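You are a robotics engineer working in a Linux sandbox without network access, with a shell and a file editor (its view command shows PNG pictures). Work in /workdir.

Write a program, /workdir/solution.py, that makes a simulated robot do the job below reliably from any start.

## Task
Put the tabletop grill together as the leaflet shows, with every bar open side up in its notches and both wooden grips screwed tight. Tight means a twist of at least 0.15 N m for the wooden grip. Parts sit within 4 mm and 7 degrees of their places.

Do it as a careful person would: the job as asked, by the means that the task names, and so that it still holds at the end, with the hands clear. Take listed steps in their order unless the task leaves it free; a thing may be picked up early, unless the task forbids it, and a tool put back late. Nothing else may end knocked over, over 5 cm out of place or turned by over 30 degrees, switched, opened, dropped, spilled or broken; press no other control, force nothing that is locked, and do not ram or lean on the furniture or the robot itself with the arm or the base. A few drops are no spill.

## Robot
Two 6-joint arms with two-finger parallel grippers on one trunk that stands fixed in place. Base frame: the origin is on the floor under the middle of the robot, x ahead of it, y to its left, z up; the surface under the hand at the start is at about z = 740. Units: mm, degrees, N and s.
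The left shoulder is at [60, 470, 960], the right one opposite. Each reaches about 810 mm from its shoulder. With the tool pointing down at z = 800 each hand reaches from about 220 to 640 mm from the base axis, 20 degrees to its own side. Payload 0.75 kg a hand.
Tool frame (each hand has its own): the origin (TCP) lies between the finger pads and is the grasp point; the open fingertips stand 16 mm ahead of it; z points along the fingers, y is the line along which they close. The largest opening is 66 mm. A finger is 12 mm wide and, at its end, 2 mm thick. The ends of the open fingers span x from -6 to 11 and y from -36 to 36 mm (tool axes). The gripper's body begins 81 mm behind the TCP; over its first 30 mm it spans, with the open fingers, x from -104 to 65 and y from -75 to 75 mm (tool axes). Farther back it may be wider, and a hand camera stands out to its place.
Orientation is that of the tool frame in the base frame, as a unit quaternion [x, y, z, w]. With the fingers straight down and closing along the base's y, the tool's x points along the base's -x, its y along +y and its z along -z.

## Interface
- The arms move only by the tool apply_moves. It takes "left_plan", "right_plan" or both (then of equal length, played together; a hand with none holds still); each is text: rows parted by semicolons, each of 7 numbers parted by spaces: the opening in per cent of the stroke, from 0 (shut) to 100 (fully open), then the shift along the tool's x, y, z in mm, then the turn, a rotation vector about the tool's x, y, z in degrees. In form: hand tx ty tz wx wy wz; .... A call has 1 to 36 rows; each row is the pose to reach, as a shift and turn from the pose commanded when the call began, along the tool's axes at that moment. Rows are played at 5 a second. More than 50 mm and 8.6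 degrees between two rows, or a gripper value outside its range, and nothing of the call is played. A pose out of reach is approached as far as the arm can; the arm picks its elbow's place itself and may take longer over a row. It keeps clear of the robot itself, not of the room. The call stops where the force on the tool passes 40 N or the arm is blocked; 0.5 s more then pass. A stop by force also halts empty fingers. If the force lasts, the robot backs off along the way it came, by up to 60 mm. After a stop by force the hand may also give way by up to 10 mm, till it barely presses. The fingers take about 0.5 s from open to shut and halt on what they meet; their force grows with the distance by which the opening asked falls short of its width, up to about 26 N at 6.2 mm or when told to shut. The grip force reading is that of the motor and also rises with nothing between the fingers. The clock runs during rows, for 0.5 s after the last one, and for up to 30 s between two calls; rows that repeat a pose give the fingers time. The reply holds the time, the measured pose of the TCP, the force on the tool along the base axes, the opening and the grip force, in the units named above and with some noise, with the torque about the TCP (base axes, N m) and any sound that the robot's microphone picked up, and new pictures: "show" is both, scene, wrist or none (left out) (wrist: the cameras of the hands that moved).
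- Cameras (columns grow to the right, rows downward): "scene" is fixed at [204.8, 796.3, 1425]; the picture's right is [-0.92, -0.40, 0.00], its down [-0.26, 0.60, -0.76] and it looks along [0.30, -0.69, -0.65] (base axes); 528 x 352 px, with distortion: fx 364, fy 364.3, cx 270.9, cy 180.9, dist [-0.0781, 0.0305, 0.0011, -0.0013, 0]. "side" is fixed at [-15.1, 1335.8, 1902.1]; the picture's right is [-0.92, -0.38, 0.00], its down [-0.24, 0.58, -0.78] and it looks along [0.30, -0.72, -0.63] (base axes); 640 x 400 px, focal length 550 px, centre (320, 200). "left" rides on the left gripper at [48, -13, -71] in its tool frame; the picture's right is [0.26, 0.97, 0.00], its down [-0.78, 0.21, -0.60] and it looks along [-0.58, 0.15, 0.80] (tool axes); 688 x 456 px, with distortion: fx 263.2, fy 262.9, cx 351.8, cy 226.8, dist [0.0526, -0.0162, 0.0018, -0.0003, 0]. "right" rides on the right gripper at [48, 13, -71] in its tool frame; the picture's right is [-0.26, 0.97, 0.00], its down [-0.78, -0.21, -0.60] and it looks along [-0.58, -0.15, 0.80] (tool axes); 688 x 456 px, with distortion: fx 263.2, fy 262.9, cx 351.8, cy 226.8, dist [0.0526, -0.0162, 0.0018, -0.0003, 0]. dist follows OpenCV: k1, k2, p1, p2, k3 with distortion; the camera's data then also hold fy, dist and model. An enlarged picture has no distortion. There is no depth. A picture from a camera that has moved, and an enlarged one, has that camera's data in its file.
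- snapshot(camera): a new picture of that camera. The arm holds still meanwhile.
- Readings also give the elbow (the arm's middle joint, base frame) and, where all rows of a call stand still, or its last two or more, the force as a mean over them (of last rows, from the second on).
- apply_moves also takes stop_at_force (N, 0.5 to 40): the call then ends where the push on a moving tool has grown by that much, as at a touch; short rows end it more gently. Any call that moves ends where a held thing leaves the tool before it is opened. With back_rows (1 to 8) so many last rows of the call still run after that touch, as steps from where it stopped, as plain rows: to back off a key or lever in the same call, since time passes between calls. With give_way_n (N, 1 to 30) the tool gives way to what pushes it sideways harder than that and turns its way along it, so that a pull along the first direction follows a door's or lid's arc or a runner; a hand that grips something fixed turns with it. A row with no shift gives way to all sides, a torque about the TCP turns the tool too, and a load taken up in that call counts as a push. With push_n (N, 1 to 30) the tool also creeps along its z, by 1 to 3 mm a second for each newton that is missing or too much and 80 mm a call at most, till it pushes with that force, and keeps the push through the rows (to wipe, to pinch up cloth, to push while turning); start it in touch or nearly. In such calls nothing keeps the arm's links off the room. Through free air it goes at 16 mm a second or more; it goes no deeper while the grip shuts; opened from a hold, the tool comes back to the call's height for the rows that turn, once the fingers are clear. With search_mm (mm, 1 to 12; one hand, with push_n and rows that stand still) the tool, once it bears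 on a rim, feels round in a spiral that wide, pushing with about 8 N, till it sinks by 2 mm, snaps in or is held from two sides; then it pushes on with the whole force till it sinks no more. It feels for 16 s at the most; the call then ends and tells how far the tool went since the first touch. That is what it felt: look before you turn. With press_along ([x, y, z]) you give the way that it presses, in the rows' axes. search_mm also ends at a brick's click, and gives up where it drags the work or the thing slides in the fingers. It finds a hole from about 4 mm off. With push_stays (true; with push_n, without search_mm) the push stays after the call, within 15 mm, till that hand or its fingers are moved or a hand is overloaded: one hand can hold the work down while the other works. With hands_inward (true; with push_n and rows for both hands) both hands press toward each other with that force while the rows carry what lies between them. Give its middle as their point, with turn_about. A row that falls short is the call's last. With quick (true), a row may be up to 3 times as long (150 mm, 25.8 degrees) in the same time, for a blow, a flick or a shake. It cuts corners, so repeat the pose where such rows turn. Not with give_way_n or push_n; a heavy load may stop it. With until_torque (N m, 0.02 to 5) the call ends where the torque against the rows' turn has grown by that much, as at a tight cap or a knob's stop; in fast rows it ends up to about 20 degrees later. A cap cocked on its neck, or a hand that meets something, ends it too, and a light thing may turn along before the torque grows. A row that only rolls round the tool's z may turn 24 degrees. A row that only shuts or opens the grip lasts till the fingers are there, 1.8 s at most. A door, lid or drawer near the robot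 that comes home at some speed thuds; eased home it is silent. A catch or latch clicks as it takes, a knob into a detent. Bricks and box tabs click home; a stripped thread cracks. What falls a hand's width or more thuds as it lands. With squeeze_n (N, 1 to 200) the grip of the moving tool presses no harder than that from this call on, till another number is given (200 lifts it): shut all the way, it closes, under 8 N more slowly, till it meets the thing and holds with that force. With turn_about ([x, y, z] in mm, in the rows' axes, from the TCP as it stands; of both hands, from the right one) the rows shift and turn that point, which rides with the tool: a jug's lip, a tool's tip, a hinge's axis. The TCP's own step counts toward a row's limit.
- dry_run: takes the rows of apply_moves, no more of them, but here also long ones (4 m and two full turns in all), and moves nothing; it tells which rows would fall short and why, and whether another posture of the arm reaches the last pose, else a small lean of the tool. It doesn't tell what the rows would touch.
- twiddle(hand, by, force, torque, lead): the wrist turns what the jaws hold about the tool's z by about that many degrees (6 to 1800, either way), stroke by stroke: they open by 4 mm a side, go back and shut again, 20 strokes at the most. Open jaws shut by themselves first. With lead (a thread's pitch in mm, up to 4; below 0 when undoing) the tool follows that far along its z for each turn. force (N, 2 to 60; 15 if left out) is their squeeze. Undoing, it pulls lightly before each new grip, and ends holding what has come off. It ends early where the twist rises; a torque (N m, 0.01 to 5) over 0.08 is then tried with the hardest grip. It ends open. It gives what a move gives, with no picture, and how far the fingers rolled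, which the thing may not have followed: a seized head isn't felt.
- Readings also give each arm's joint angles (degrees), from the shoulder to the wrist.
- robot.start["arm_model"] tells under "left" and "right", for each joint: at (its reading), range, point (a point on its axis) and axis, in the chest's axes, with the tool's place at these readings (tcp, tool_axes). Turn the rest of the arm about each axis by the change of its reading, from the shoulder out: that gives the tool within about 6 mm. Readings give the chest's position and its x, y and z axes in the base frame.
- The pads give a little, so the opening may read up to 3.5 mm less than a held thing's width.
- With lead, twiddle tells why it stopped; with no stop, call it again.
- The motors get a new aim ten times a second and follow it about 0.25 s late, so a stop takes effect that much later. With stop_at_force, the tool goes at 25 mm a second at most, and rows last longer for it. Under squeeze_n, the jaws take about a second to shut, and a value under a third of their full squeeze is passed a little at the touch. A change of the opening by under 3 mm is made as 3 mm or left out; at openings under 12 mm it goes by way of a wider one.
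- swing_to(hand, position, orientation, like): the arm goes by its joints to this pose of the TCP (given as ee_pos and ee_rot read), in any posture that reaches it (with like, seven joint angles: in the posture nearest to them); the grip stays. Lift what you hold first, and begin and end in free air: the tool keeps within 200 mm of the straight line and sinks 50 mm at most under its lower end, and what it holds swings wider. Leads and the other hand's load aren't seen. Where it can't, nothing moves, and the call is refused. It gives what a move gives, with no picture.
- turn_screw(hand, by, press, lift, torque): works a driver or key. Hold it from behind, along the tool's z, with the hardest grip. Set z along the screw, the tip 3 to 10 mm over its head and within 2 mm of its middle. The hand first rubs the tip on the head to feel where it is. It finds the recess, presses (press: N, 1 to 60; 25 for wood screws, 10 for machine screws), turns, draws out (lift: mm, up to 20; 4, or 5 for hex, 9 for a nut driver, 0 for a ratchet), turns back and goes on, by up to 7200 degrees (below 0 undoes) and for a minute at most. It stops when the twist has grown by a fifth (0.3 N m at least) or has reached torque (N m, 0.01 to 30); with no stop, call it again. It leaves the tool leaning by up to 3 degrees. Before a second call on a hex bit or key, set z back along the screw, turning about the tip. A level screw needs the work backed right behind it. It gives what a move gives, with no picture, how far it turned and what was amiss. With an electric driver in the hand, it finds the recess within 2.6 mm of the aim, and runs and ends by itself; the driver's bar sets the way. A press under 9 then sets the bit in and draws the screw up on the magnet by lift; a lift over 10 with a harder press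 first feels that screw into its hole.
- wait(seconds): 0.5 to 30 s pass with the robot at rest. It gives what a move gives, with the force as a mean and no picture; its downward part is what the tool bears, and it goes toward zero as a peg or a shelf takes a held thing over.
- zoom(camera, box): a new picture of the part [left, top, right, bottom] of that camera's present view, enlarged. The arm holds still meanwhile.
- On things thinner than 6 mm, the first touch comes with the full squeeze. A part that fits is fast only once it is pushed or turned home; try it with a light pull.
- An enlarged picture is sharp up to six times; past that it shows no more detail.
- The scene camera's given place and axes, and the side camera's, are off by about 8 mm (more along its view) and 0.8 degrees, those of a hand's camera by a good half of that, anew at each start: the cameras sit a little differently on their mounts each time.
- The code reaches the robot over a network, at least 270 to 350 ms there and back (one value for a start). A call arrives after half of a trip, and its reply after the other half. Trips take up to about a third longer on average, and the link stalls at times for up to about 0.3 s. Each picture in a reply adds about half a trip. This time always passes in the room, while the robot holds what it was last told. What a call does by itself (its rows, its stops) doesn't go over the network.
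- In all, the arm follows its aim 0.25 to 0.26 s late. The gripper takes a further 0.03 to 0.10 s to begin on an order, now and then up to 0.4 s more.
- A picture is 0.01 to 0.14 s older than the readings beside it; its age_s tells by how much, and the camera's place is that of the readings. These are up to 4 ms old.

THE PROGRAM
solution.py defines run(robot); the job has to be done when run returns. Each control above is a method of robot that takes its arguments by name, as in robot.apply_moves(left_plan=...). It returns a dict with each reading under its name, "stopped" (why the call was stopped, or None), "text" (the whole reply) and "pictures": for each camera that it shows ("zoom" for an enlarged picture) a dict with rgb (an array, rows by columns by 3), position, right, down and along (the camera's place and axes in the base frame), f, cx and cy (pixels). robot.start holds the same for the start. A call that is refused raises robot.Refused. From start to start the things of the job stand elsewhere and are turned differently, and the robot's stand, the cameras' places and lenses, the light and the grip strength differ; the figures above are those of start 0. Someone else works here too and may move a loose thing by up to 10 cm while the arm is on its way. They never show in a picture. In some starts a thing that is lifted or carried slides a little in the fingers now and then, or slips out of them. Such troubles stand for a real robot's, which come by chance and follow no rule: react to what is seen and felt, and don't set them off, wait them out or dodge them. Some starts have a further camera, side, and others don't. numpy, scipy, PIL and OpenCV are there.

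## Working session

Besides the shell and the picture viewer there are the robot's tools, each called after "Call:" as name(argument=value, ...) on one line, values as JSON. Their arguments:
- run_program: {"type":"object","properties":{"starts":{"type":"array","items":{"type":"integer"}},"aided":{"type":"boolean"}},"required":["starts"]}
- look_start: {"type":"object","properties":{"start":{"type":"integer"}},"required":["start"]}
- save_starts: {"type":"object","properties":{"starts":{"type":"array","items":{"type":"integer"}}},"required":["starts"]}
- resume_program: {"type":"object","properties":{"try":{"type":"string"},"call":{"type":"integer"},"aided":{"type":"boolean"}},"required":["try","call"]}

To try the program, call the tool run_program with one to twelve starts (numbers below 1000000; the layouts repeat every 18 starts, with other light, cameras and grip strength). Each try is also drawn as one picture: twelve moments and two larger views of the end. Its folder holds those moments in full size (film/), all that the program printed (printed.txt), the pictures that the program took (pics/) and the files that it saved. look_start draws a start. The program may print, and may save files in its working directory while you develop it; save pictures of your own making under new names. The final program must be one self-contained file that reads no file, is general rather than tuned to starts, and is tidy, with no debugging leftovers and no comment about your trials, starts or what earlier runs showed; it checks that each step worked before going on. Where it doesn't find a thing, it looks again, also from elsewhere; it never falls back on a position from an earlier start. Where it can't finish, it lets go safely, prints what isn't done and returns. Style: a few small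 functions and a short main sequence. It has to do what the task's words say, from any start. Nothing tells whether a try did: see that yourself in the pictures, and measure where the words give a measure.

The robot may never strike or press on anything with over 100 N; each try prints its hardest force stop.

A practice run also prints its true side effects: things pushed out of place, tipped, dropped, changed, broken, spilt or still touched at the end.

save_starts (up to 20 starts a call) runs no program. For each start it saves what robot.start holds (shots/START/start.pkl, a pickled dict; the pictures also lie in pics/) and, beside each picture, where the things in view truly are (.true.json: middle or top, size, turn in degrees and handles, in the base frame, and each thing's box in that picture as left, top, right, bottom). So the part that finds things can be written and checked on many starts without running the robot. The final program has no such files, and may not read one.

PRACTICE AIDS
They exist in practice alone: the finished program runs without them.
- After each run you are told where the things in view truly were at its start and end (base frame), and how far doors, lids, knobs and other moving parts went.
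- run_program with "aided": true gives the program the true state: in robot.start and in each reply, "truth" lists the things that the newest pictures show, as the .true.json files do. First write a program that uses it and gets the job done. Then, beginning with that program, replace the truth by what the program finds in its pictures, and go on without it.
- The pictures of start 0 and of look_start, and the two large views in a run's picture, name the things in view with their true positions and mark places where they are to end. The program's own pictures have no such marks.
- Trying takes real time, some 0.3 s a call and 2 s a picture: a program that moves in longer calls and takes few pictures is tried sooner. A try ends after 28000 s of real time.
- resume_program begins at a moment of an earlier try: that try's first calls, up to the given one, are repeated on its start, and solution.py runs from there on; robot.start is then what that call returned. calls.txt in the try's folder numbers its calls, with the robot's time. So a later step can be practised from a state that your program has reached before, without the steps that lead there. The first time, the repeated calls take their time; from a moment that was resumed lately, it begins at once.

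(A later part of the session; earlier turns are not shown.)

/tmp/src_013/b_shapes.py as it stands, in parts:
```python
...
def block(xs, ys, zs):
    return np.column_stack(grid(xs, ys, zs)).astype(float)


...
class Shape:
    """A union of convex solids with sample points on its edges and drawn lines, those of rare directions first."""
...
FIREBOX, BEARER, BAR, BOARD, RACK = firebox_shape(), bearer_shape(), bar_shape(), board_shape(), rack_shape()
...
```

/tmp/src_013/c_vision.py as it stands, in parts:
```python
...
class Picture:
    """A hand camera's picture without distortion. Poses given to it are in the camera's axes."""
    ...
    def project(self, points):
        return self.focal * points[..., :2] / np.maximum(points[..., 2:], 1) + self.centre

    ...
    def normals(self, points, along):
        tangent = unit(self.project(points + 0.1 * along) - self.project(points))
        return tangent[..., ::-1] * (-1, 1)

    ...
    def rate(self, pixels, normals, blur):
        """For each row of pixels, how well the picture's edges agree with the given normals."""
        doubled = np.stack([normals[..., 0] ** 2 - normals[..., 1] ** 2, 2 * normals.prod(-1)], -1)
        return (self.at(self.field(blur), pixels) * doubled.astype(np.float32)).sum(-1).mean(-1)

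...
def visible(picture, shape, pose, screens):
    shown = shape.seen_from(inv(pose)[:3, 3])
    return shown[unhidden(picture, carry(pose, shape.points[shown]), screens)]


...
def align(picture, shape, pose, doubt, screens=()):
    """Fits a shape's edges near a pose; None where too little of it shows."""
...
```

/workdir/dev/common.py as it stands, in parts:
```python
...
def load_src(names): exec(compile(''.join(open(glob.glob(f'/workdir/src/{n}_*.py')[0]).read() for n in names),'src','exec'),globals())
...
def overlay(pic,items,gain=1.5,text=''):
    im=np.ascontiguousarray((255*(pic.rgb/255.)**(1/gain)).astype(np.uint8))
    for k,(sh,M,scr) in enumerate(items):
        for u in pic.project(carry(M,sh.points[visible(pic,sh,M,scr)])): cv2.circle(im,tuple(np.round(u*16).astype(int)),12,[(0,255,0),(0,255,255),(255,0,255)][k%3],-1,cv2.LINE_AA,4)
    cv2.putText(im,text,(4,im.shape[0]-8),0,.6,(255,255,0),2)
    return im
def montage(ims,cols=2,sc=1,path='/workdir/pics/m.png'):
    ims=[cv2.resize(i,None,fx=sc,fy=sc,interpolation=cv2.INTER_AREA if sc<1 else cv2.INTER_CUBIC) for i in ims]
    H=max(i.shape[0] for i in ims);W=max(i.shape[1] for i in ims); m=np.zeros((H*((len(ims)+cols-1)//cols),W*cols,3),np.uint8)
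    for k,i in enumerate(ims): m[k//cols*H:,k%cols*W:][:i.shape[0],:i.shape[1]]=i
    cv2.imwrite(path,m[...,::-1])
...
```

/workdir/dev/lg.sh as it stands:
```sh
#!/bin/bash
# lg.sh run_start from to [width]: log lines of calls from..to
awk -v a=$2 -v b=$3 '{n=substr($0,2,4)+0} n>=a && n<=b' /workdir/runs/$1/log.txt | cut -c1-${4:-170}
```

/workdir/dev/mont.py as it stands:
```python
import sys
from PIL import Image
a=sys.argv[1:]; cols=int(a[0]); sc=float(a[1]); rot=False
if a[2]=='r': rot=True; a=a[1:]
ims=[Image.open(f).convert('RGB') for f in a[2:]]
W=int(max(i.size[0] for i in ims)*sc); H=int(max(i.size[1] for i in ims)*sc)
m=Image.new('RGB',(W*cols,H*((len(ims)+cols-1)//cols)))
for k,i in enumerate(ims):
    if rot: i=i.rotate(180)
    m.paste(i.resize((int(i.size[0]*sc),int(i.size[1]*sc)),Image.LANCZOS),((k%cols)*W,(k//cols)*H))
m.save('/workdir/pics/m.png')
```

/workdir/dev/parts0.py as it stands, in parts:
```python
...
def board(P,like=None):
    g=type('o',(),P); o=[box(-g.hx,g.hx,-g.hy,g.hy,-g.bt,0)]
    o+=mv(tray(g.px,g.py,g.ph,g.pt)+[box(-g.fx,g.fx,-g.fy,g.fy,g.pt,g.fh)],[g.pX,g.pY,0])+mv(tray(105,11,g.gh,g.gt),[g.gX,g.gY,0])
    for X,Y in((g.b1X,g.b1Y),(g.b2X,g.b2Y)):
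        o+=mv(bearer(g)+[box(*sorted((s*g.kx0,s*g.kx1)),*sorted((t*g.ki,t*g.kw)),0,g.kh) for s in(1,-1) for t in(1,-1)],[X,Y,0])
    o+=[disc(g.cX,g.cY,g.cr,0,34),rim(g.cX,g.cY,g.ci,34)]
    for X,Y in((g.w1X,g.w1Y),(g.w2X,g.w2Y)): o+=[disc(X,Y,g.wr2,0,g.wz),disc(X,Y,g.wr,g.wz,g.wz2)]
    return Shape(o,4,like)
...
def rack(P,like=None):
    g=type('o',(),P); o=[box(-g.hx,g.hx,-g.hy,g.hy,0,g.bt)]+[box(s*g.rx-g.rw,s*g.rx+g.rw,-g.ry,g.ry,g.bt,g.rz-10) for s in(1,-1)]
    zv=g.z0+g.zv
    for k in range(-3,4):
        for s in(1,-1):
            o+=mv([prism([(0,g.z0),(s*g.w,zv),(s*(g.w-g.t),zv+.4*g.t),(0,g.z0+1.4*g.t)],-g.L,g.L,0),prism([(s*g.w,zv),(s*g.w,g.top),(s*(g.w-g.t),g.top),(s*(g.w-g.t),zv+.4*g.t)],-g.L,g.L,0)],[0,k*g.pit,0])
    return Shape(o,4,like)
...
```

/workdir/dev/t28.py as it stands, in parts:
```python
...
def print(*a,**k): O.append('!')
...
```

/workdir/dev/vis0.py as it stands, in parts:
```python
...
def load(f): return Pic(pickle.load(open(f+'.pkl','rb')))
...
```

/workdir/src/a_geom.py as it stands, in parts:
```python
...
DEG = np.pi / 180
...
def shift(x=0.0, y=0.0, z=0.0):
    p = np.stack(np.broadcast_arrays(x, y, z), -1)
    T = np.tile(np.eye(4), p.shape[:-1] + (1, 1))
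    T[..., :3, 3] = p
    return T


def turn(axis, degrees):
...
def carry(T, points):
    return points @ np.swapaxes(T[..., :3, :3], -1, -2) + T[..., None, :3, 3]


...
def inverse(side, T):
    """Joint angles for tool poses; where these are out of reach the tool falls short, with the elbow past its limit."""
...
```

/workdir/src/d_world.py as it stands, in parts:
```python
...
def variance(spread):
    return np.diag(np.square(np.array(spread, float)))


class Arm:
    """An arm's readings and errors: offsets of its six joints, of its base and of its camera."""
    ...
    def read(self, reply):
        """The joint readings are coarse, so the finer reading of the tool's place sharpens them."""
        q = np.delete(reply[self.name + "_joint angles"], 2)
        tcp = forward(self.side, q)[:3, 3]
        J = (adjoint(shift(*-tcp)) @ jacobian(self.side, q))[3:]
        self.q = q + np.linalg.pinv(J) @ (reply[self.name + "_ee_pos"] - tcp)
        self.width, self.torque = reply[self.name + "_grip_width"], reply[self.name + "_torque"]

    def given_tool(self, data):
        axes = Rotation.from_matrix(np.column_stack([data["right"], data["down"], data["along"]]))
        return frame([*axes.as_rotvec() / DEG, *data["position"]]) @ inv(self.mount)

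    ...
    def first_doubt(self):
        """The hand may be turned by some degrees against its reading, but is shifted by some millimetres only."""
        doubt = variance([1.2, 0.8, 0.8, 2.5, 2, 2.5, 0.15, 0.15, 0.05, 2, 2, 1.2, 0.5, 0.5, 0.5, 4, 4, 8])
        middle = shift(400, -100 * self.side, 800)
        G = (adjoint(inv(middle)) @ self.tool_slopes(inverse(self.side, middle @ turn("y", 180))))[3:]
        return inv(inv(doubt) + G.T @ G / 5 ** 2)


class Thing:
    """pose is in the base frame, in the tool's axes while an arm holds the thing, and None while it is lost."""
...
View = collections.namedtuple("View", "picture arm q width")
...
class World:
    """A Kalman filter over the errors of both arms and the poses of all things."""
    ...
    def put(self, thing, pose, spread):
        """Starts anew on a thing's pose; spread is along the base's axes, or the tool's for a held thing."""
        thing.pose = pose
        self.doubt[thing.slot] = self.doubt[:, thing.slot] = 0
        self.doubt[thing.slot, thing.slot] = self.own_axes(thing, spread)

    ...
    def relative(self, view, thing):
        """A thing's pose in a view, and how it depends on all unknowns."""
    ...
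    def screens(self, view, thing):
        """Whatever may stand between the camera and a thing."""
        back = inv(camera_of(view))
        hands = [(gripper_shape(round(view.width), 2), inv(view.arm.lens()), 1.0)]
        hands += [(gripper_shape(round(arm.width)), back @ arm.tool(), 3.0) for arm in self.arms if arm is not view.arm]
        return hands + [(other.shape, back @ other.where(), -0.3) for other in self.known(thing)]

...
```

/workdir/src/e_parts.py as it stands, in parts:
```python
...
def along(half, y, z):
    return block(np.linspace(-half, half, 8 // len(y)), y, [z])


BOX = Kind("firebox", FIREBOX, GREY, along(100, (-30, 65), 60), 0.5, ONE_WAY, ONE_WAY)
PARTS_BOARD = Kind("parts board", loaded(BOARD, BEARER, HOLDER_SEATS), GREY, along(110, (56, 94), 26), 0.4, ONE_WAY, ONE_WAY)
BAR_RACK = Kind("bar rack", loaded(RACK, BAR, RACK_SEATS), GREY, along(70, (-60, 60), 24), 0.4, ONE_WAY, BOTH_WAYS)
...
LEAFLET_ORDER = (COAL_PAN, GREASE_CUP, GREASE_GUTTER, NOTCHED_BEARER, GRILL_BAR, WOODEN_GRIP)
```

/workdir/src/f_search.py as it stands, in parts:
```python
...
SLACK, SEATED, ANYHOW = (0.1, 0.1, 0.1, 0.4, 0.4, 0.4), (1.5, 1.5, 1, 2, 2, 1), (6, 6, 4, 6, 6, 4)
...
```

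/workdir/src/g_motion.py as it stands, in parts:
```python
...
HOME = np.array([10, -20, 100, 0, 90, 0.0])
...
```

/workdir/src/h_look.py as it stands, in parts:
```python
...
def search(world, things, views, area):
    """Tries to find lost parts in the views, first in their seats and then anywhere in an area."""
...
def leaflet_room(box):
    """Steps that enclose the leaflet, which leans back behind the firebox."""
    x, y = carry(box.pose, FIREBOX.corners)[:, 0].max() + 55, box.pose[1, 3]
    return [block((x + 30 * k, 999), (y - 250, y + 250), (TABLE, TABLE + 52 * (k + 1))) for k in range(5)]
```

View /workdir/pics/m.png

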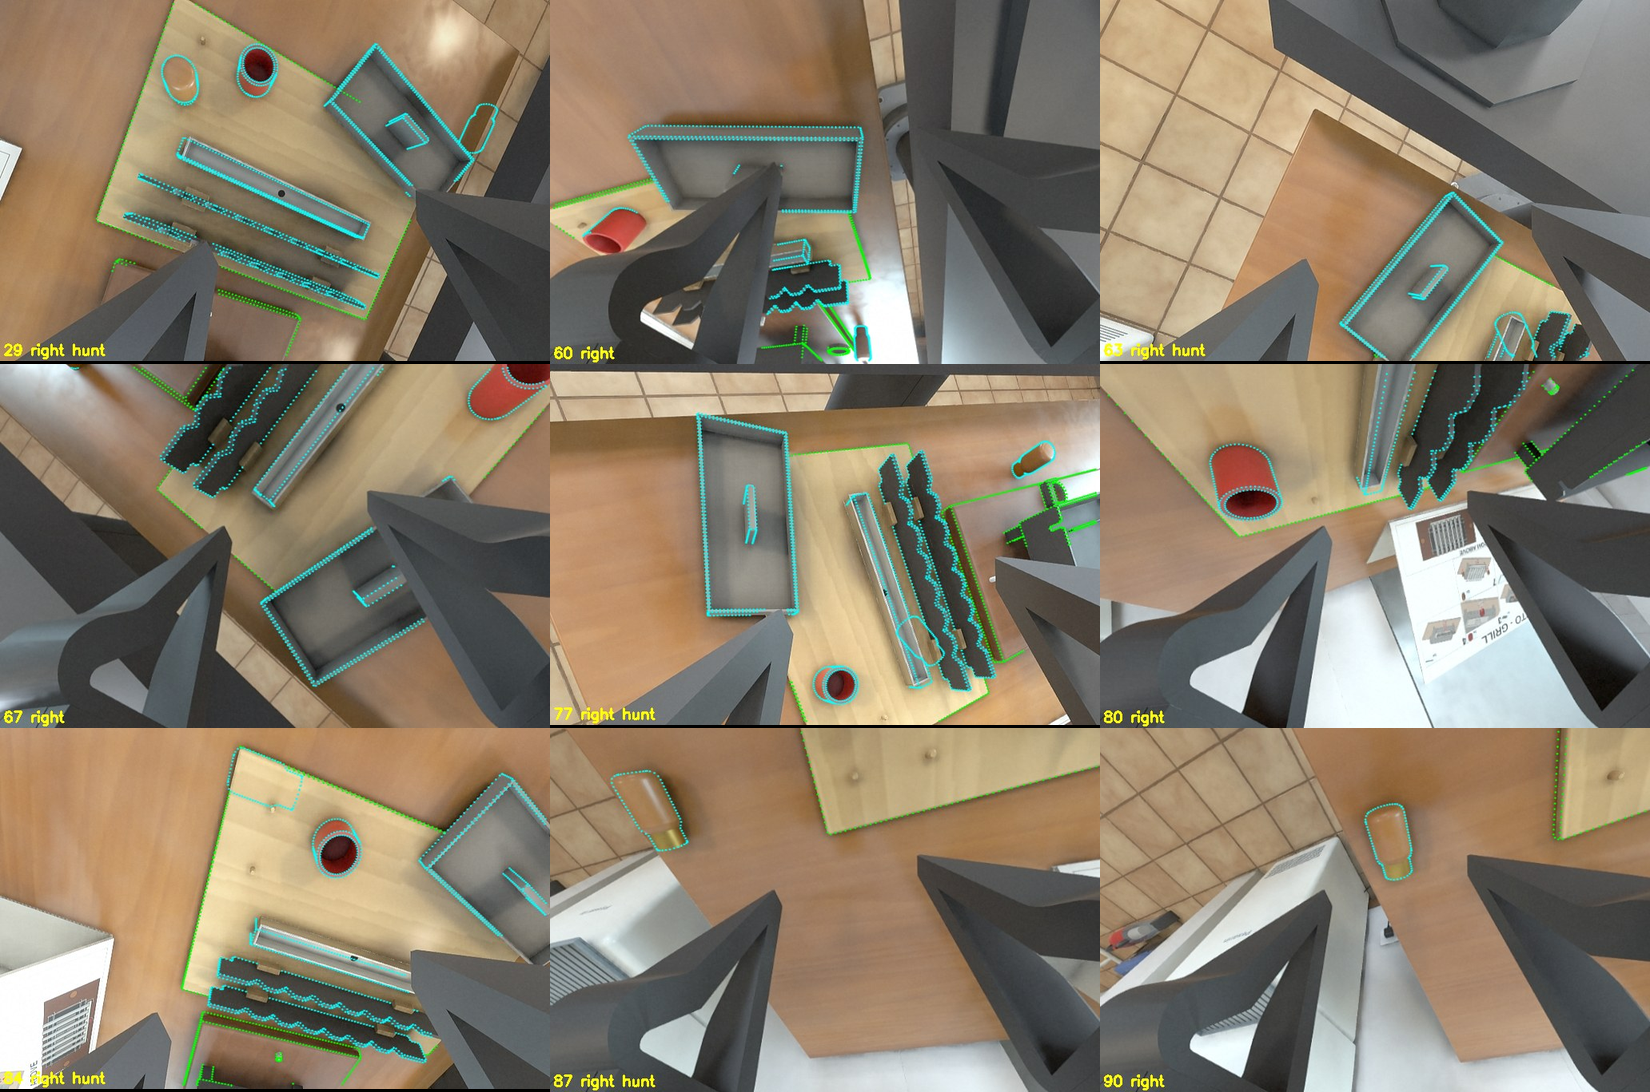

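```bash
cd /workdir; grep -H " cpu " runs/018_*/log.txt; for s in 19 30 27 21; do echo == $s; grep -nE "TROUBLE|STOPPED|FIND|SCREWED" runs/018_start$s/log.txt | grep -v "^2[4-7]:" | grep -v "torque" | cut -c1-200 | head -24; done
```

```text
runs/018_start19/log.txt:[ 755  1334] cpu 150.5906573
runs/018_start21/log.txt:[ 265   581] cpu 115.23193641900001
runs/018_start27/log.txt:[ 105   316] cpu 125.50486627699999
runs/018_start30/log.txt:[ 937  1499] cpu 147.27746505000002
runs/018_start34/log.txt:[ 276   620] cpu 161.33760177399998
runs/018_start36/log.txt:[ 566  1115] cpu 215.626913301
== 19
520:[ 423   746] TROUBLE the fingers shut to 0.3 mm on the bar
815:[ 678  1186] SCREWED True
823:[ 685  1194] FIND grip15 (np.float64(407.4820247169286), np.float64(103.07785716305875))
880:[ 741  1306] SCREWED True
888:[ 748  1314] FIND grip16 (np.float64(390.2699179686234), np.float64(-231.79384061308028))
== 30
344:[ 285   509] STOPPED apply_moves stopped in row 2 (left hand): the force on the tool passed its limit at 40 N (the readings are from after the stop); the commanded pose is now the measured one
1438:[ 820  1284] SCREWED True
1451:[ 827  1292] FIND grip15 (np.float64(539.1001712198528), np.float64(211.0771937290642))
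1623:[ 919  1466] SCREWED True
1636:[ 926  1474] FIND grip16 (np.float64(251.29588692995134), np.float64(36.48254454784514))
== 27
105:[  65   170] TROUBLE row 1 steps farther than a row can; nothing moved
106:[  65   170] TROUBLE row 1 steps farther than a row can; nothing moved
140:[  92   229] TROUBLE row 1 steps farther than a row can; nothing moved
141:[  92   229] TROUBLE row 1 steps farther than a row can; nothing moved
157:[ 103   258] TROUBLE row 22 steps farther than a row can; nothing moved
158:[ 103   258] TROUBLE row 1 steps farther than a row can; nothing moved
161:[ 103   258] TROUBLE no clear way
162:[ 103   258] TROUBLE row 1 steps farther than a row can; nothing moved
165:[ 103   258] TROUBLE no clear way
166:[ 103   258] TROUBLE row 1 steps farther than a row can; nothing moved
169:[ 103   258] TROUBLE no clear way
170:[ 103   258] TROUBLE row 1 steps farther than a row can; nothing moved
172:[ 103   258] TROUBLE no wooden grip can be brought to its place
173:[ 103   258] TROUBLE row 1 steps farther than a row can; nothing moved
176:[ 103   258] TROUBLE no clear way
177:[ 103   258] TROUBLE row 1 steps farther than a row can; nothing moved
180:[ 103   258] TROUBLE no clear way
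181:[ 103   258] TROUBLE row 1 steps farther than a row can; nothing moved
184:[ 103   258] TROUBLE no clear way
185:[ 103   258] TROUBLE row 1 steps farther than a row can; nothing moved
188:[ 103   258] TROUBLE no clear way
189:[ 103   258] TROUBLE row 1 steps farther than a row can; nothing moved
192:[ 103   258] TROUBLE no clear way
193:[ 103   258] TROUBLE row 1 steps farther than a row can; nothing moved
== 21
28:[  26    47] FIND grip16 (np.float64(542.65963598858), np.float64(-248.99128198097887))
207:[ 161   332] TROUBLE no wooden grip can be brought to its place
209:[ 161   332] TROUBLE no wooden grip can be brought to its place
211:[ 161   332] TROUBLE no wooden grip can be brought to its place
213:[ 161   332] TROUBLE no wooden grip can be brought to its place
215:[ 161   332] TROUBLE no wooden grip can be brought to its place
217:[ 161   332] TROUBLE no wooden grip can be brought to its place
219:[ 161   332] TROUBLE no wooden grip can be brought to its place
221:[ 161   332] TROUBLE no wooden grip can be brought to its place
223:[ 161   332] TROUBLE no wooden grip can be brought to its place
251:[ 186   420] TROUBLE row 6 steps farther than a row can; nothing moved
256:[ 190   434] TROUBLE row 1 steps farther than a row can; nothing moved
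270:[ 200   457] TROUBLE row 17 steps farther than a row can; nothing moved
275:[ 203   466] STOPPED apply_moves stopped in row 12 (right hand): the force on the tool passed its limit at 49 N (the readings are from after the stop); the commanded pose is now the measured one
277:[ 203   466] TROUBLE stopped in row 12 (right hand): the force on the tool passed its limit at 49 N (the readings are from after the stop); the commanded pose is now the measured one
398:[ 263   557] TROUBLE no grease gutter can be brought to its place
400:[ 263   557] TROUBLE no grease gutter can be brought to its place
402:[ 263   557] TROUBLE no grease gutter can be brought to its place
404:[ 263   557] TROUBLE no grease gutter can be brought to its place
406:[ 263   557] TROUBLE no grease gutter can be brought to its place
408:[ 263   557] TROUBLE no grease gutter can be brought to its place
410:[ 263   557] TROUBLE no grease gutter can be brought to its place
412:[ 263   557] TROUBLE no grease gutter can be brought to its place
413:[ 263   557] TROUBLE a grease gutter could not be fitted
```

```bash
cd /workdir; dev/lg.sh 018_start30 270 292 190 | grep -v "  text"; echo; dev/lg.sh 018_start19 412 428 190 | grep -v "  text"; echo;  dev/lg.sh 018_start19 678 690 190 | grep -v "  text"
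```

```text
[ 270   486] picked w 1.0 [ 0.   -0.16  0.   -0.59  0.   -2.77]
[ 270   486] route gutter5 0.4 left [ 0.  0.  0.  1. 10. -3.] goal
[ 270   486] lower gutter5
[ 271   492]     move left 9 err [ 0.34 -0.46 -1.7 ] 0.40 dq [-0.    0.45 -0.33  0.04  0.22  0.19] F [0.9, -0.7, 3.1] w 1.0
[ 273   493]   see 273 left f275 firebox0:95/0.90/0.4 rack2:45/0.70/0.3 pan3:146/0.68/0.6 cup4:42/0.71/0.0 gutter5:55/0.89/0.3 bar12:29/0.79/0.1
[ 273   493]     held gutter5 [ 0.02  0.22  0.17 -0.71  0.06 -3.02] c=[360.6 183.4 849.7] yaw=31.8 tilt=0.6 seat0 [ 0.36  0.51  0.07  0.13  0.07 23.11] sd [0.75 3.18 0.52 3.2  0.35 2.02]
[ 274   497]     move right 13 err [-0.44 -0.75 -0.46] 0.32 dq [ 0.08 -0.34  0.61 -0.29 -0.38 -0.06] F [-12.4, -14.4, -4.5] w 65.8
[ 276   499]   see 276 right f532 firebox0:273/0.78/0.9 rack2:97/0.55/0.3 pan3:341/0.91/0.3 gutter5:366/0.95/1.5 bar9:40/0.62/0.1 bar10:39/0.82/0.0 bar13:36/0.78/0.1
[ 276   499]     held gutter5 [ 0.1  -0.45 -0.09 -1.79  0.2  -3.66] c=[360.9 185.  848.6] yaw=32.1 tilt=0.5 seat0 [ 0.48 -0.11  0.38  1.3   1.32 22.05] sd [0.58 0.33 0.35 0.48 0.29 0.58]
[ 276   499] insert gutter5 c=[360.9 185.  848.6] yaw=32.1 tilt=0.5 seat0 [ 0.48 -0.11  0.38  1.3   1.32 22.05]
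[ 277   500]     nudge left moved [-0.51 -1.97 -0.23] err [-0.15 -0.31 -0.17] max 0.6 elbow 103 F [0.0, 1.2, 1.8]
[ 278   502]     nudge left moved [ 1.01  0.1  -1.39] err [ 0.95 -0.3   3.16] max 1.4 elbow 103 F [0.4, -1.0, 2.6]
[ 279   502]     nudge left moved [-0.77  0.18 -4.39] err [ 0.13 -0.15  0.12] max 0.5 elbow 104 F [1.9, -0.4, 3.8]
[ 280   504]     nudge left moved [-0.58  0.48 -5.36] err [-0.4   0.39 -0.89] max 0.7 elbow 104 F [-2.1, 2.4, 1.0]
[ 281   504]     nudge left moved [ 0.13 -0.   -4.47] err [-0.3   0.48 -0.02] max 0.7 elbow 104 F [-1.4, 1.0, 3.8]
[ 282   506]     nudge left moved [ 0.36 -0.64 -4.67] err [ 0.02 -0.24 -0.13] max 0.7 elbow 104 F [0.8, -1.1, 3.2]
[ 283   507]     nudge left moved [-0.22  0.34 -1.24] err [-0.25  0.09  3.26] max 0.3 elbow 104 F [-4.0, 2.8, 8.6]
[ 284   508]     nudge left moved [ 0.75 -0.75 -0.25] err [ 0.64 -0.72  4.31] max 1.5 elbow 105 F [0.4, 1.1, 20.4]
[ 284   508] inserted True gutter5 [-0.3   0.15  0.36  0.16 -0.95  0.2 ]
[ 284   508] let_go c=[361.1 182.6 826.8] yaw=32.0 tilt=0.3 seat0 [-0.3   0.15  0.36  0.16 -0.95  0.2 ]
[ 285   509] STOPPED apply_moves stopped in row 2 (left hand): the force on the tool passed its limit at 40 N (the readings are from after the stop); the commanded pose is now the measured o
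[ 286   511]     move left 6 err [ 4.33 -3.37  7.72] 1.82 dq [-0.04 -0.88 -0.31 -0.04 -0.61  0.26] F [-0.5, -0.1, -6.7] w 11.2
[ 287   512]     move left 3 err [ 3.76 -2.62  8.37] 1.78 dq [-0.1  -0.91 -0.39  0.05 -0.47  0.01] F [0.8, -0.4, -6.6] w 65.8
[ 291   515]   see 289 left f275 firebox0:406/0.63/0.4 rack2:156/0.79/0.2 pan3:210/0.86/0.1 cup4:125/0.40/0.3 bar8:111/0.75/0.1 bar9:140/0.69/0.1 bar10:150/0.94/0.2 bar11:105/0.97/0.1 bar12:
[ 291   515]   see 291 right f570 firebox0:293/0.77/0.4 rack2:173/0.60/0.3 pan3:336/0.85/0.3 cup4:30/0.37/0.0 bar8:114/0.85/0.3 bar9:156/0.93/0.2 bar10:233/0.94/0.1 bar12:453/0.88/0.1 bar13:
[ 291   515]   hunt gutter5 2 c=[360.4 183.4 826.8] yaw=-148.4 tilt=0.2 seat0 [ 0.15  0.06 -0.04 -0.12 -0.1   0.2 ]
[ 291   515] relocated gutter5 c=[360.4 183.4 826.8] yaw=-148.4 tilt=0.2 seat0 [ 0.15  0.06 -0.04 -0.12 -0.1   0.2 ]
[ 291   515] PUT gutter5 c=[360.4 183.4 826.8] yaw=-148.4 tilt=0.2 seat0 [ 0.15  0.06 -0.04 -0.12 -0.1   0.2 ]
[ 291   515] route bearer6 9.7 right [  0.  32.   0. -30.   0. -20.] goal
[ 291   515] route bearer7 9.6 right [  0.  32.   0. -30.   0. -20.] goal
[ 291   515] pick bearer7 c=[ 400.1 -149.3  767. ] yaw=1.0 tilt=0.3

[ 412   731]     move left 10 err [-1.46 -0.23 -0.92] 0.36 dq [ 0.16 -0.1   0.44 -0.13 -0.11 -0.23] F [-3.7, 2.6, 3.5] w 65.5
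[ 414   732]   see 414 left f275 firebox0:129/0.71/2.2 rack2:135/0.91/1.0 bar8:312/0.76/0.5 bar9:327/0.83/0.3 bar10:306/0.80/1.4 bar13:382/0.76/1.3 bar14:372/0.67/0.3
[ 415   735]     move left 3 err [1.35 0.42 1.31] 0.24 dq [-0.13 -0.09 -0.16 -0.02  0.05 -0.13] F [20.7, -14.2, -5.3] w 10.5
[ 416   736]     nudge left moved [-1.81 -0.42 -0.98] err [-0.43 -0.04  0.3 ] max 0.6 elbow 47 F [5.7, -4.2, -5.1]
[ 417   737]     nudge left moved [ -9.33   2.46 -12.63] err [ 0.16  0.97 -0.25] max 1.0 elbow 51 F [18.2, -12.5, -4.9]
[ 418   738]     nudge left moved [-10.33   0.68 -10.26] err [-1.39  0.24 -0.02] max 1.5 elbow 56 F [18.0, -11.1, -6.2]
[ 419   739]     nudge left moved [-4.85  0.15 -7.07] err [-0.02 -0.64  0.45] max 0.7 elbow 58 F [16.5, -10.8, -6.4]
[ 422   744]     move left 6 err [-0.06 -0.74 -0.32] 0.29 dq [ 0.13  0.29 -0.49 -0.09  0.32 -0.04] F [-16.5, 11.0, 4.2] w 10.5
[ 423   746]     move left 4 err [-0.55 -0.86  0.16] 0.47 dq [ 0.24 -0.03 -0.06 -0.34  0.   -0.11] F [-21.0, 13.2, 2.1] w 65.5
[ 423   746] TROUBLE the fingers shut to 0.3 mm on the bar
[ 423   746] route bar8 16.8 left [  0.  40.   0. -20.  -7.  -9.] goal
[ 423   746] route bar9 16.3 left [ 0. -8.  0. 15.  0. -8.] ('relay', array([420.,  -6., 840.]), np.float64(1.0))
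[ 423   746] route bar10 16.5 left [  0.  40.   0. -20.  -7.  -9.] goal
[ 423   746] route bar13 17.5 left [  0.  40.   0. -20.  -7.  -9.] goal
[ 423   746] route bar14 17.0 left [  0.  40.   0. -20.  -7.  -9.] goal
[ 423   746] pick bar9 c=[359.5 218.  762.8] yaw=170.7 tilt=0.7
[ 424   752]     move left 8 err [-1.16  0.87 -0.38] 0.12 dq [-0.02 -0.15  0.32  0.12 -0.13 -0.03] F [8.9, -7.0, -2.0] w 65.5
[ 426   754]   see 426 left f275 firebox0:81/0.55/0.6 rack2:70/0.99/0.7 bar8:404/0.79/1.3 bar9:337/0.90/0.9 bar10:346/0.75/0.3 bar13:231/0.74/0.1 bar14:174/0.91/0.2
[ 427   756]     move left 5 err [-0.23 -0.85 -0.51] 0.18 dq [ 0.13  0.2  -0.23 -0.    0.22  0.1 ] F [-7.0, 5.2, 3.9] w 23.8
[ 428   757]     nudge left moved [ 1.21  0.26 -5.08] err [ 0.09 -0.34  0.61] max 0.4 elbow 118 F [-5.9, 5.5, 3.1]

[ 678  1186]   roll left -40->-36 tcp [-0.54 -0.45 52.1 ] w 26.2 T 0.44 F [-0.5, 1.7, -0.2]
[ 678  1186] SCREWED True
[ 680  1189]     move left 5 err [ 1.63 -2.4  10.61] 1.80 dq [ 0.09 -1.05 -0.26 -0.12  0.19  1.52] F [0.2, 1.7, -5.1] w 38.1
[ 681  1191]     move left 3 err [ 1.   -2.51 12.13] 2.27 dq [ 0.1  -1.1  -0.47  0.04  0.32  1.96] F [-0.8, 1.5, -5.4] w 66.1
[ 685  1194]   see 683 left f275 firebox0:207/0.61/0.9 rack2:129/0.84/0.8 pan3:50/0.85/0.4 bearer6:32/0.80/0.2 bearer7:52/0.80/0.3 bar8:80/0.57/0.4 bar10:109/0.94/0.1 bar14:43/0.81/0.2
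[ 685  1194]   see 685 right f1088 firebox0:124/0.76/0.2 rack2!:62/0.31/0.1 bearer7:53/0.76/0.2 bar8:182/0.83/0.3 bar10:192/0.68/0.2
[ 685  1194]   hunt grip15 2 lost
[ 685  1194]   hunt grip15 3 lost
[ 685  1194]   hunt grip15 3 lost
[ 685  1194] FIND grip15 (np.float64(407.4820247169286), np.float64(103.07785716305875))
[ 686  1198]     move left 2 err [ 0.25 -1.59 11.47] 1.82 dq [ 0.12 -1.06 -0.39 -0.04  0.33  1.54] F [-0.4, 1.1, -6.5] w 66.1
[ 688  1203]     move left 6 err [ 0.24 -0.59 -0.83] 0.42 dq [ 0.13  0.1   0.   -0.08 -0.19 -0.33] F [12.0, -3.8, 0.4] w 66.1
[ 690  1205]   see 690 left f465 firebox0:307/0.84/1.4 rack2:109/1.00/0.5 bearer6:28/0.92/0.1
[ 690  1205]   hunt grip15 3 c=[407.2 102.9 784.1] yaw=-92.9 tilt=0.3 seat0 [ 0.31 -0.07  0.01  0.08 -0.18  0.03]
[ 690  1205] relocated grip15 c=[407.2 102.9 784.1] yaw=-92.9 tilt=0.3 seat0 [ 0.31 -0.07  0.01  0.08 -0.18  0.03]
[ 690  1205] PUT grip15 c=[407.2 102.9 784.1] yaw=-92.9 tilt=0.3 seat0 [ 0.31 -0.07  0.01  0.08 -0.18  0.03]
[ 690  1205] route grip16 0.6 right [  0.  -0.   0.   4.   0. -37.] goal
[ 690  1205] pick grip16 c=[ 519.7 -479.6  773.1] yaw=0.2 tilt=0.7
```

```bash
cd /workdir; python3 dev/mont.py 3 0.8 runs/018_start19/v068[3-9].jpg runs/018_start19/v074[6-9].jpg runs/018_start30/v082[5-9].jpg runs/018_start30/v092[4-9].jpg; ls runs/018_start19/v068[3-9].jpg runs/018_start19/v074[6-9].jpg runs/018_start30/v082[5-9].jpg runs/018_start30/v092[4-9].jpg
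```

```text
runs/018_start19/v0683.jpg
runs/018_start19/v0685.jpg
runs/018_start19/v0746.jpg
runs/018_start19/v0748.jpg
runs/018_start30/v0825.jpg
runs/018_start30/v0827.jpg
runs/018_start30/v0924.jpg
runs/018_start30/v0926.jpg
runs/018_start30/v0929.jpg
```

View /workdir/pics/m.png

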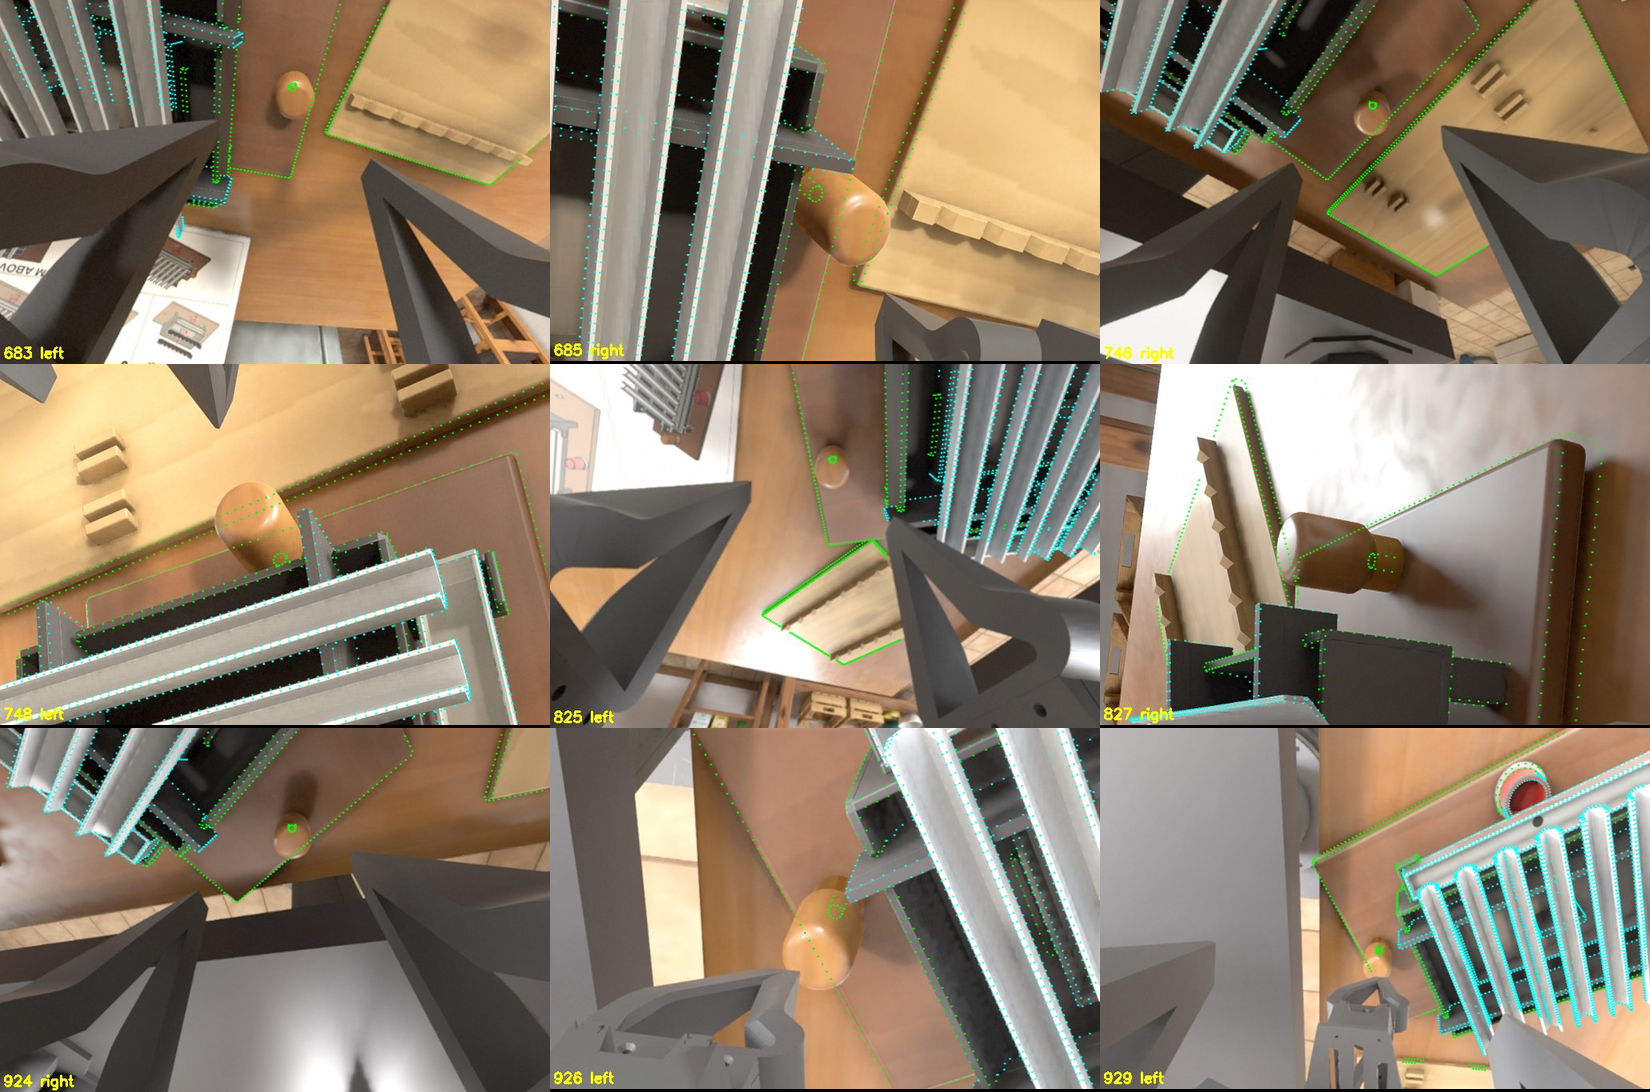

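Call:
save_starts(starts=[19,27,30,36,34,21])

```text
shots/19: start.pkl, pics/000_scene.true.json, pics/000_right.true.json, pics/000_left.true.json, pics/000_side.true.json
shots/27: start.pkl, pics/000_scene.true.json, pics/000_right.true.json, pics/000_left.true.json, pics/000_side.true.json
shots/30: start.pkl, pics/000_scene.true.json, pics/000_right.true.json, pics/000_left.true.json, pics/000_side.true.json
shots/36: start.pkl, pics/000_scene.true.json, pics/000_right.true.json, pics/000_left.true.json, pics/000_side.true.json
shots/34: start.pkl, pics/000_scene.true.json, pics/000_right.true.json, pics/000_left.true.json, pics/000_side.true.json
shots/21: start.pkl, pics/000_scene.true.json, pics/000_right.true.json, pics/000_left.true.json, pics/000_side.true.json
```

```bash
cd /workdir; cat dev/common.py; ls runs/018_start36/pics | sed -n 9,40p | tr '\n' ' '; cat runs/018_start36/pics/*zoom.json | head -2 | cut -c1-400; echo; grep -n "snapshot\|zoom" runs/018_start36/calls.txt | head -14 | tr '\n' ';'; echo; grep -m3 STOPPED runs/018_start19/log.txt; sed -n 50,53p runs/018_start36/log.txt; ls runs
```

```text
import pickle,glob,json,sys,time,os
def load_src(names): exec(compile(''.join(open(glob.glob(f'/workdir/src/{n}_*.py')[0]).read() for n in names),'src','exec'),globals())
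def dsurvey(s):
    f=glob.glob(f'/workdir/runs/*_start{s}/survey.pkl')[0]; L=pickle.load(open(f,'rb'))
    for e in L: e[1]['rgb']=cv2.imdecode(e[1]['rgb'],1)
    return L
def truths(s):
    seen={}
    for f in glob.glob(f'/workdir/shots/{s%18}/pics/*.true.json'):
        for t in json.load(open(f))['things']: seen[(t['name'],tuple(t['centre']))]=t
    return [seen[k] for k in sorted(seen)]
def campose(p):
    T=shift(*p['position']); T[:3,:3]=Rotation.from_matrix(np.column_stack([p['right'],p['down'],p['along']])).as_matrix(); return T
def overlay(pic,items,gain=1.5,text=''):
    im=np.ascontiguousarray((255*(pic.rgb/255.)**(1/gain)).astype(np.uint8))
    for k,(sh,M,scr) in enumerate(items):
        for u in pic.project(carry(M,sh.points[visible(pic,sh,M,scr)])): cv2.circle(im,tuple(np.round(u*16).astype(int)),12,[(0,255,0),(0,255,255),(255,0,255)][k%3],-1,cv2.LINE_AA,4)
    cv2.putText(im,text,(4,im.shape[0]-8),0,.6,(255,255,0),2)
    return im
def montage(ims,cols=2,sc=1,path='/workdir/pics/m.png'):
    ims=[cv2.resize(i,None,fx=sc,fy=sc,interpolation=cv2.INTER_AREA if sc<1 else cv2.INTER_CUBIC) for i in ims]
    H=max(i.shape[0] for i in ims);W=max(i.shape[1] for i in ims); m=np.zeros((H*((len(ims)+cols-1)//cols),W*cols,3),np.uint8)
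    for k,i in enumerate(ims): m[k//cols*H:,k%cols*W:][:i.shape[0],:i.shape[1]]=i
    cv2.imwrite(path,m[...,::-1])
STARTS=[0,1,2,3,4,5,6,7,8,9,10,13,14,15,16,17]
os.system('rm -f /workdir/pics/m.png')
006_left.json 006_left.png 010_left.json 010_left.png 014_left.json 014_left.png 018_left.json 018_left.png 022_right.json 022_right.png 025_right.json 025_right.png 030_right.json 030_right.png 034_right.json 034_right.png 038_zoom.json 038_zoom.png 043_left.json 043_left.png 063_left.json 063_left.png 067_left.json 067_left.png 090_left.json 090_left.png 094_left.json 094_left.png 109_left.json 109_left.png 114_right.json 114_right.png {"position": [436.1, -304.8, 1145.5], "right": [-0.8506, -0.4718, -0.2323], "down": [-0.5252, 0.784, 0.3311], "along": [0.0259, 0.4035, -0.9146], "f": 430.3, "cx": 321.0, "cy": 362.2, "age_s": 0.041}{"position": [341.1, 259.5, 924.2], "right": [0.1056, 0.4465, -0.8886], "down": [0.9921, -0.1086, 0.0633], "along": [-0.0682, -0.8882, -0.4544], "f": 927.0, "cx": 286.0, "cy": 528.7, "age_s": 0.054}{"p

5:5 8.5 s snapshot;8:8 13.2 s snapshot;11:11 19.0 s snapshot;14:14 24.5 s snapshot;17:17 29.6 s snapshot;20:20 34.4 s snapshot;23:23 39.8 s snapshot;26:26 47.1 s snapshot;29:29 82.2 s zoom;33:33 95.6 s snapshot;49:49 120.3 s snapshot;52:52 127.3 s snapshot;72:72 156.5 s snapshot;75:75 162.7 s snapshot;
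[ 674  1182] STOPPED apply_moves stopped in row 10 (left hand): the torque grew by the amount asked; the commanded pose is now the measured one
[ 737  1302] STOPPED apply_moves stopped in row 21 (right hand): the torque grew by the amount asked; the commanded pose is now the measured one
[  29    82] FOUND grip15 c=[ 626.1 -303.1  773.5] yaw=-6.2 tilt=0.2
[  29    82] FOUND grip16 c=[ 620.5 -353.2  773.4] yaw=-6.2 tilt=0.3
[  29    82] left [ 0.13  0.07 -0.36  0.93 -0.96  1.28 -0.23  0.1  -0.   -1.63 -1.06 -1.05 -0.25  0.49  0.16 -4.69 -2.94 -0.96]
[  29    82] right [ 0.11 -0.06  0.19 -1.8   0.56 -1.45  0.03  0.01  0.   -0.92  0.85  0.21  0.   -0.07 -0.14  0.25  2.26  2.44]
002_start0
003_start0
004_start0
005_start12
006_start0
007_start11
008_start11
008_start12
009_start11
010_start0
010_start1
010_start2
010_start3
010_start4
010_start5
010_start6
010_start7
010_start8
011_start10
011_start13
011_start14
011_start15
011_start16
011_start17
011_start9
012_start15
012_start16
012_start9
013_start11
014_start11
015_start11
015_start29
016_start1
016_start11
016_start9
017_start1
017_start11
017_start9
018_start19
018_start21
018_start27
018_start30
018_start34
018_start36
```

```bash
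cd /workdir; cat > dev/rp.py <<'E'
# offline replay of the pictures of a run, with poses from its log
import re
def parse(run):
    d=f'/workdir/runs/{run}/'; s=int(run.split('start')[1])
    calls=[int(l.split()[0]) for l in open(d+'calls.txt') if l.split()[-1] in('snapshot','zoom')]
    files=[f for f in sorted(glob.glob(d+'pics/*.json'),key=lambda f:int(f.split('/')[-1].split('_')[0])) if not f.split('/')[-1].startswith('000') and 'true' not in f]
    assert len(calls)==len(files),(len(calls),len(files))
    L=open(d+'log.txt').read().splitlines()
    who={int(m[1]):m[2] for l in L for m in [re.search(r'see (\d+) (\w+)',l)] if m}
    start=pickle.load(open(f'/workdir/shots/{s}/start.pkl','rb'))
    arms=[Arm(n,start) for n in('left','right')]
    kinds=[BOX,PARTS_BOARD,BAR_RACK]+[k for k in LEAFLET_ORDER for _ in k.seats]
    w=World(None,arms,[Thing(k) for k in kinds]); w.board.shape=BOARD; w.rack.shape=RACK
    def view(n):
        f=files[calls.index(n)]; data=json.load(open(f)); data['rgb']=cv2.imread(f[:-4]+'png')[...,::-1].copy()
        a=arms[(who.get(n) or f.split('_')[-1][:-5])=='right']
        v=View(Picture(data),a,inverse(a.side,shift(*-a.bias)@a.given_tool(data)),66); v.picture.n=n; return v
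    def state(n):
        for a in arms:
            a.q=HOME.copy(); a.errors=np.array(next(m[1] for l in L for m in [re.search(r'\] '+a.name+r' \[(.*)\]',l)] if m).split(),float)
            w.doubt[a.slot,a.slot]=a.first_doubt()*0.03
        for t in w.things: t.pose=None
        for l in L:
            m=re.match(r'\[\s*(\d+)\s+\d+\] (FOUND|relocated|PUT|pick) [a-z]+(\d+) c=\[(.*?)\] yaw=(\S+) tilt=(\S+)',l)
            if m and (int(m[1])<n or m[2]=='FOUND'):
                t=w.things[int(m[3])]
                if float(m[6])<10 and m[2]!='pick':
                    w.put(t,shift(*map(float,m[4].split()))@turn('z',float(m[5]))@shift(*-t.shape.middle),(.02,.02,.5,2,2,.05) if not t.kind.grasps else SEATED)
                else: t.pose=None
        w.table=np.concatenate([carry(b.pose,b.shape.corners)[:,:2] for b in w.things[:3]]); w.barriers=leaflet_room(w.box)
        return w
    return calls,view,state
E
cat > dev/t30.py <<'E'
exec(open('/workdir/dev/common.py').read()); load_src('abcdefghijkl'); exec(open('/workdir/dev/rp.py').read())
np.set_printoptions(precision=2,suppress=True,linewidth=200)
# board against box: separate fits in many views
sol=FIREBOX.solids
BOXONLY=Shape([s for s in sol if s[:,2].max()>31]); 
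for run in ['018_start19','018_start30','018_start36']:
    calls,view,state=parse(run); rows=[]
    for n in calls[8:][::2]:
        w=state(n); v=view(n); 
        if w.box.pose is None: continue
        pose=w.relative(v,w.box)[0]; scr=w.screens(v,w.box)
        f=align(v.picture,BOXONLY,pose,variance((.5,.5,.5,3,3,3)),scr)
        if not f or f.count<150 or f.quality<.6: continue
        # offsets of the board's edges
        sh=visible(v.picture,FIREBOX,f.pose,scr); P=FIREBOX.points[sh]
        for name,ax,val,z in [('front top',1,-102.5,17),('front bot',1,-102.5,0),('back top',1,102.5,17),('back bot',1,102.5,0),('+x top',0,190,17),('+x bot',0,190,0),('-x top',0,-190,17),('-x bot',0,-190,0)]:
            k=sh[(abs(P[:,ax]-val)<.01)&(abs(P[:,2]-z)<.01)]
            if len(k)<10: continue
            out=np.eye(3)[ax]*np.sign(val); ds=np.arange(-8,8.1,.25); sc=[]
            pts=carry(f.pose,FIREBOX.points[k]); nr=v.picture.normals(pts,FIREBOX.along[k]@f.pose[:3,:3].T)
            sc=v.picture.rate(v.picture.project(carry(f.pose,FIREBOX.points[k]+ds[:,None,None]*out)),nr,0.5)
            eye=inv(f.pose)[:3,3]-FIREBOX.points[k].mean(0); ang=np.degrees(np.arctan2(eye@out,eye[2]))
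            if sc.max()>.2 and abs(ang)<65 and norm(eye)<400: rows.append((name,round(ang),ds[sc.argmax()]))
    print(run)
    for name in sorted({r[0] for r in rows}): print(' ',name,sorted((a,float(d)) for m,a,d in rows if m==name)[::max(1,sum(r[0]==name for r in rows)//10)])
E
time python3 dev/t30.py
```

```text
018_start19
  +x top [(-46, 0.25)]
  -x top [(-32, 1.0), (-29, -0.5), (-24, 0.0), (-18, -1.5)]
  back top [(-32, -1.75)]
  front bot [(26, -3.5)]
  front top [(-29, -1.5), (-12, -8.0), (-11, -3.5), (2, 0.5), (28, -1.25)]
018_start30
  +x bot [(22, -7.5)]
  +x top [(-40, -8.0), (-35, 0.0), (-31, 1.0), (-31, 1.0), (-29, 0.0), (-27, 0.5), (-26, -0.25), (24, 0.25)]
  -x bot [(4, 0.0)]
  -x top [(-41, -6.75), (-33, -2.25), (-22, -0.75), (-14, -0.25), (4, 1.0)]
  back bot [(5, -0.25)]
  back top [(-40, 1.25), (-26, -1.0), (-3, 0.25), (-3, 0.5), (6, 1.25), (18, 3.0)]
  front bot [(13, -1.75)]
  front top [(-27, -0.25), (-21, -0.5), (-17, -0.25), (-16, -0.25), (-7, -0.25), (13, 2.25)]
018_start36
  +x bot [(2, -1.25), (5, -2.25), (6, -2.25), (20, -8.0), (21, -8.0)]
  +x top [(-29, -3.0), (-18, -2.75), (-17, -2.0), (2, -0.5), (6, 0.5), (6, 1.0), (21, -1.5), (21, -1.25)]
  -x bot [(6, -0.5), (10, -0.25), (24, -3.0)]
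  -x top [(-40, -2.0), (6, 1.25), (10, 2.75), (25, 4.5)]
  back top [(-40, 1.25), (-35, 1.25), (-34, 1.5), (-23, 0.5), (-19, 0.75), (-19, 2.0), (-5, 1.75)]
  front bot [(9, -1.75), (30, -4.5), (37, -6.0)]
  front top [(-30, -8.0), (-29, -1.75), (-20, -1.5), (-17, -2.25), (-16, -2.25), (-16, -1.75), (-12, -2.5), (-12, -1.25), (-10, -2.0), (-9, -1.5), (9, 1.0), (31, -5.0), (40, -1.25)]
real	0m14.738s
user	0m28.052s
sys	0m0.384s
```

```bash
cd /workdir; cat > dev/t31.py <<'E'
exec(open('/workdir/dev/common.py').read()); load_src('abcdefghijkl'); exec(open('/workdir/dev/rp.py').read())
np.set_printoptions(precision=2,suppress=True,linewidth=200)
def rounded(low,high,r):
    a=np.radians([11,34,56,79]); 
    ball=np.array([(np.cos(e)*np.cos(t),np.cos(e)*np.sin(t),np.sin(e)) for e in np.radians([15,45,75]) for t in np.radians([15,45,75])])/np.cos(15*DEG)
    c=(np.array(low)+high)/2; h=(np.array(high)-low)/2-r
    return np.concatenate([c+(h+r*ball)*s for s in block((-1,1),(-1,1),(-1,1))])
def variant(r):
    sol=[s if not (s[:,0].max()==190) else rounded((-190,-102.5,0),(190,102.5,17),r) for s in FIREBOX.solids]
    return Shape(sol,FIREBOX.lines)
V={0:FIREBOX,**{r:variant(r) for r in (3,4,5,6)}}
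ims=[]
for run,ns in [('018_start36',[147,150,164,198,216]),('018_start30',[827,926]),('018_start19',[685,748])]:
    calls,view,state=parse(run)
    for n in ns:
        w=state(n); v=view(n); pose=w.relative(v,w.box)[0]; scr=w.screens(v,w.box); out=[]
        for r,sh in V.items():
            f=align(v.picture,sh,pose,variance((.7,.7,.7,3,3,3)),scr); out.append(f'{r}:{f.count}/{f.quality:.2f}')
            if r==4 and n in(150,164,216,827): ims.append(overlay(v.picture,[(sh,f.pose,scr)],text=str(n)))
        print(run,n,*out)
montage(ims,2,1.2)
E
time python3 dev/t31.py
```

```text
018_start36 147 0:440/0.40 3:407/0.45 4:409/0.37 5:398/0.46 6:406/0.40
018_start36 150 0:193/0.40 3:156/0.56 4:157/0.57 5:155/0.58 6:156/0.69
018_start36 164 0:206/0.47 3:167/0.57 4:167/0.60 5:167/0.75 6:167/0.79
018_start36 198 0:490/0.70 3:442/0.66 4:441/0.63 5:436/0.62 6:441/0.56
018_start36 216 0:243/0.73 3:235/0.74 4:234/0.73 5:231/0.73 6:231/0.72
018_start30 827 0:217/0.67 3:203/0.68 4:201/0.74 5:201/0.69 6:196/0.66
018_start30 926 0:176/0.72 3:180/0.71 4:179/0.69 5:178/0.67 6:180/0.68
018_start19 685 0:124/0.75 3:125/0.77 4:126/0.77 5:124/0.76 6:123/0.77
018_start19 748 0:192/0.87 3:201/0.84 4:198/0.84 5:197/0.82 6:198/0.74
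real	0m4.723s
user	0m8.957s
sys	0m0.122s
```

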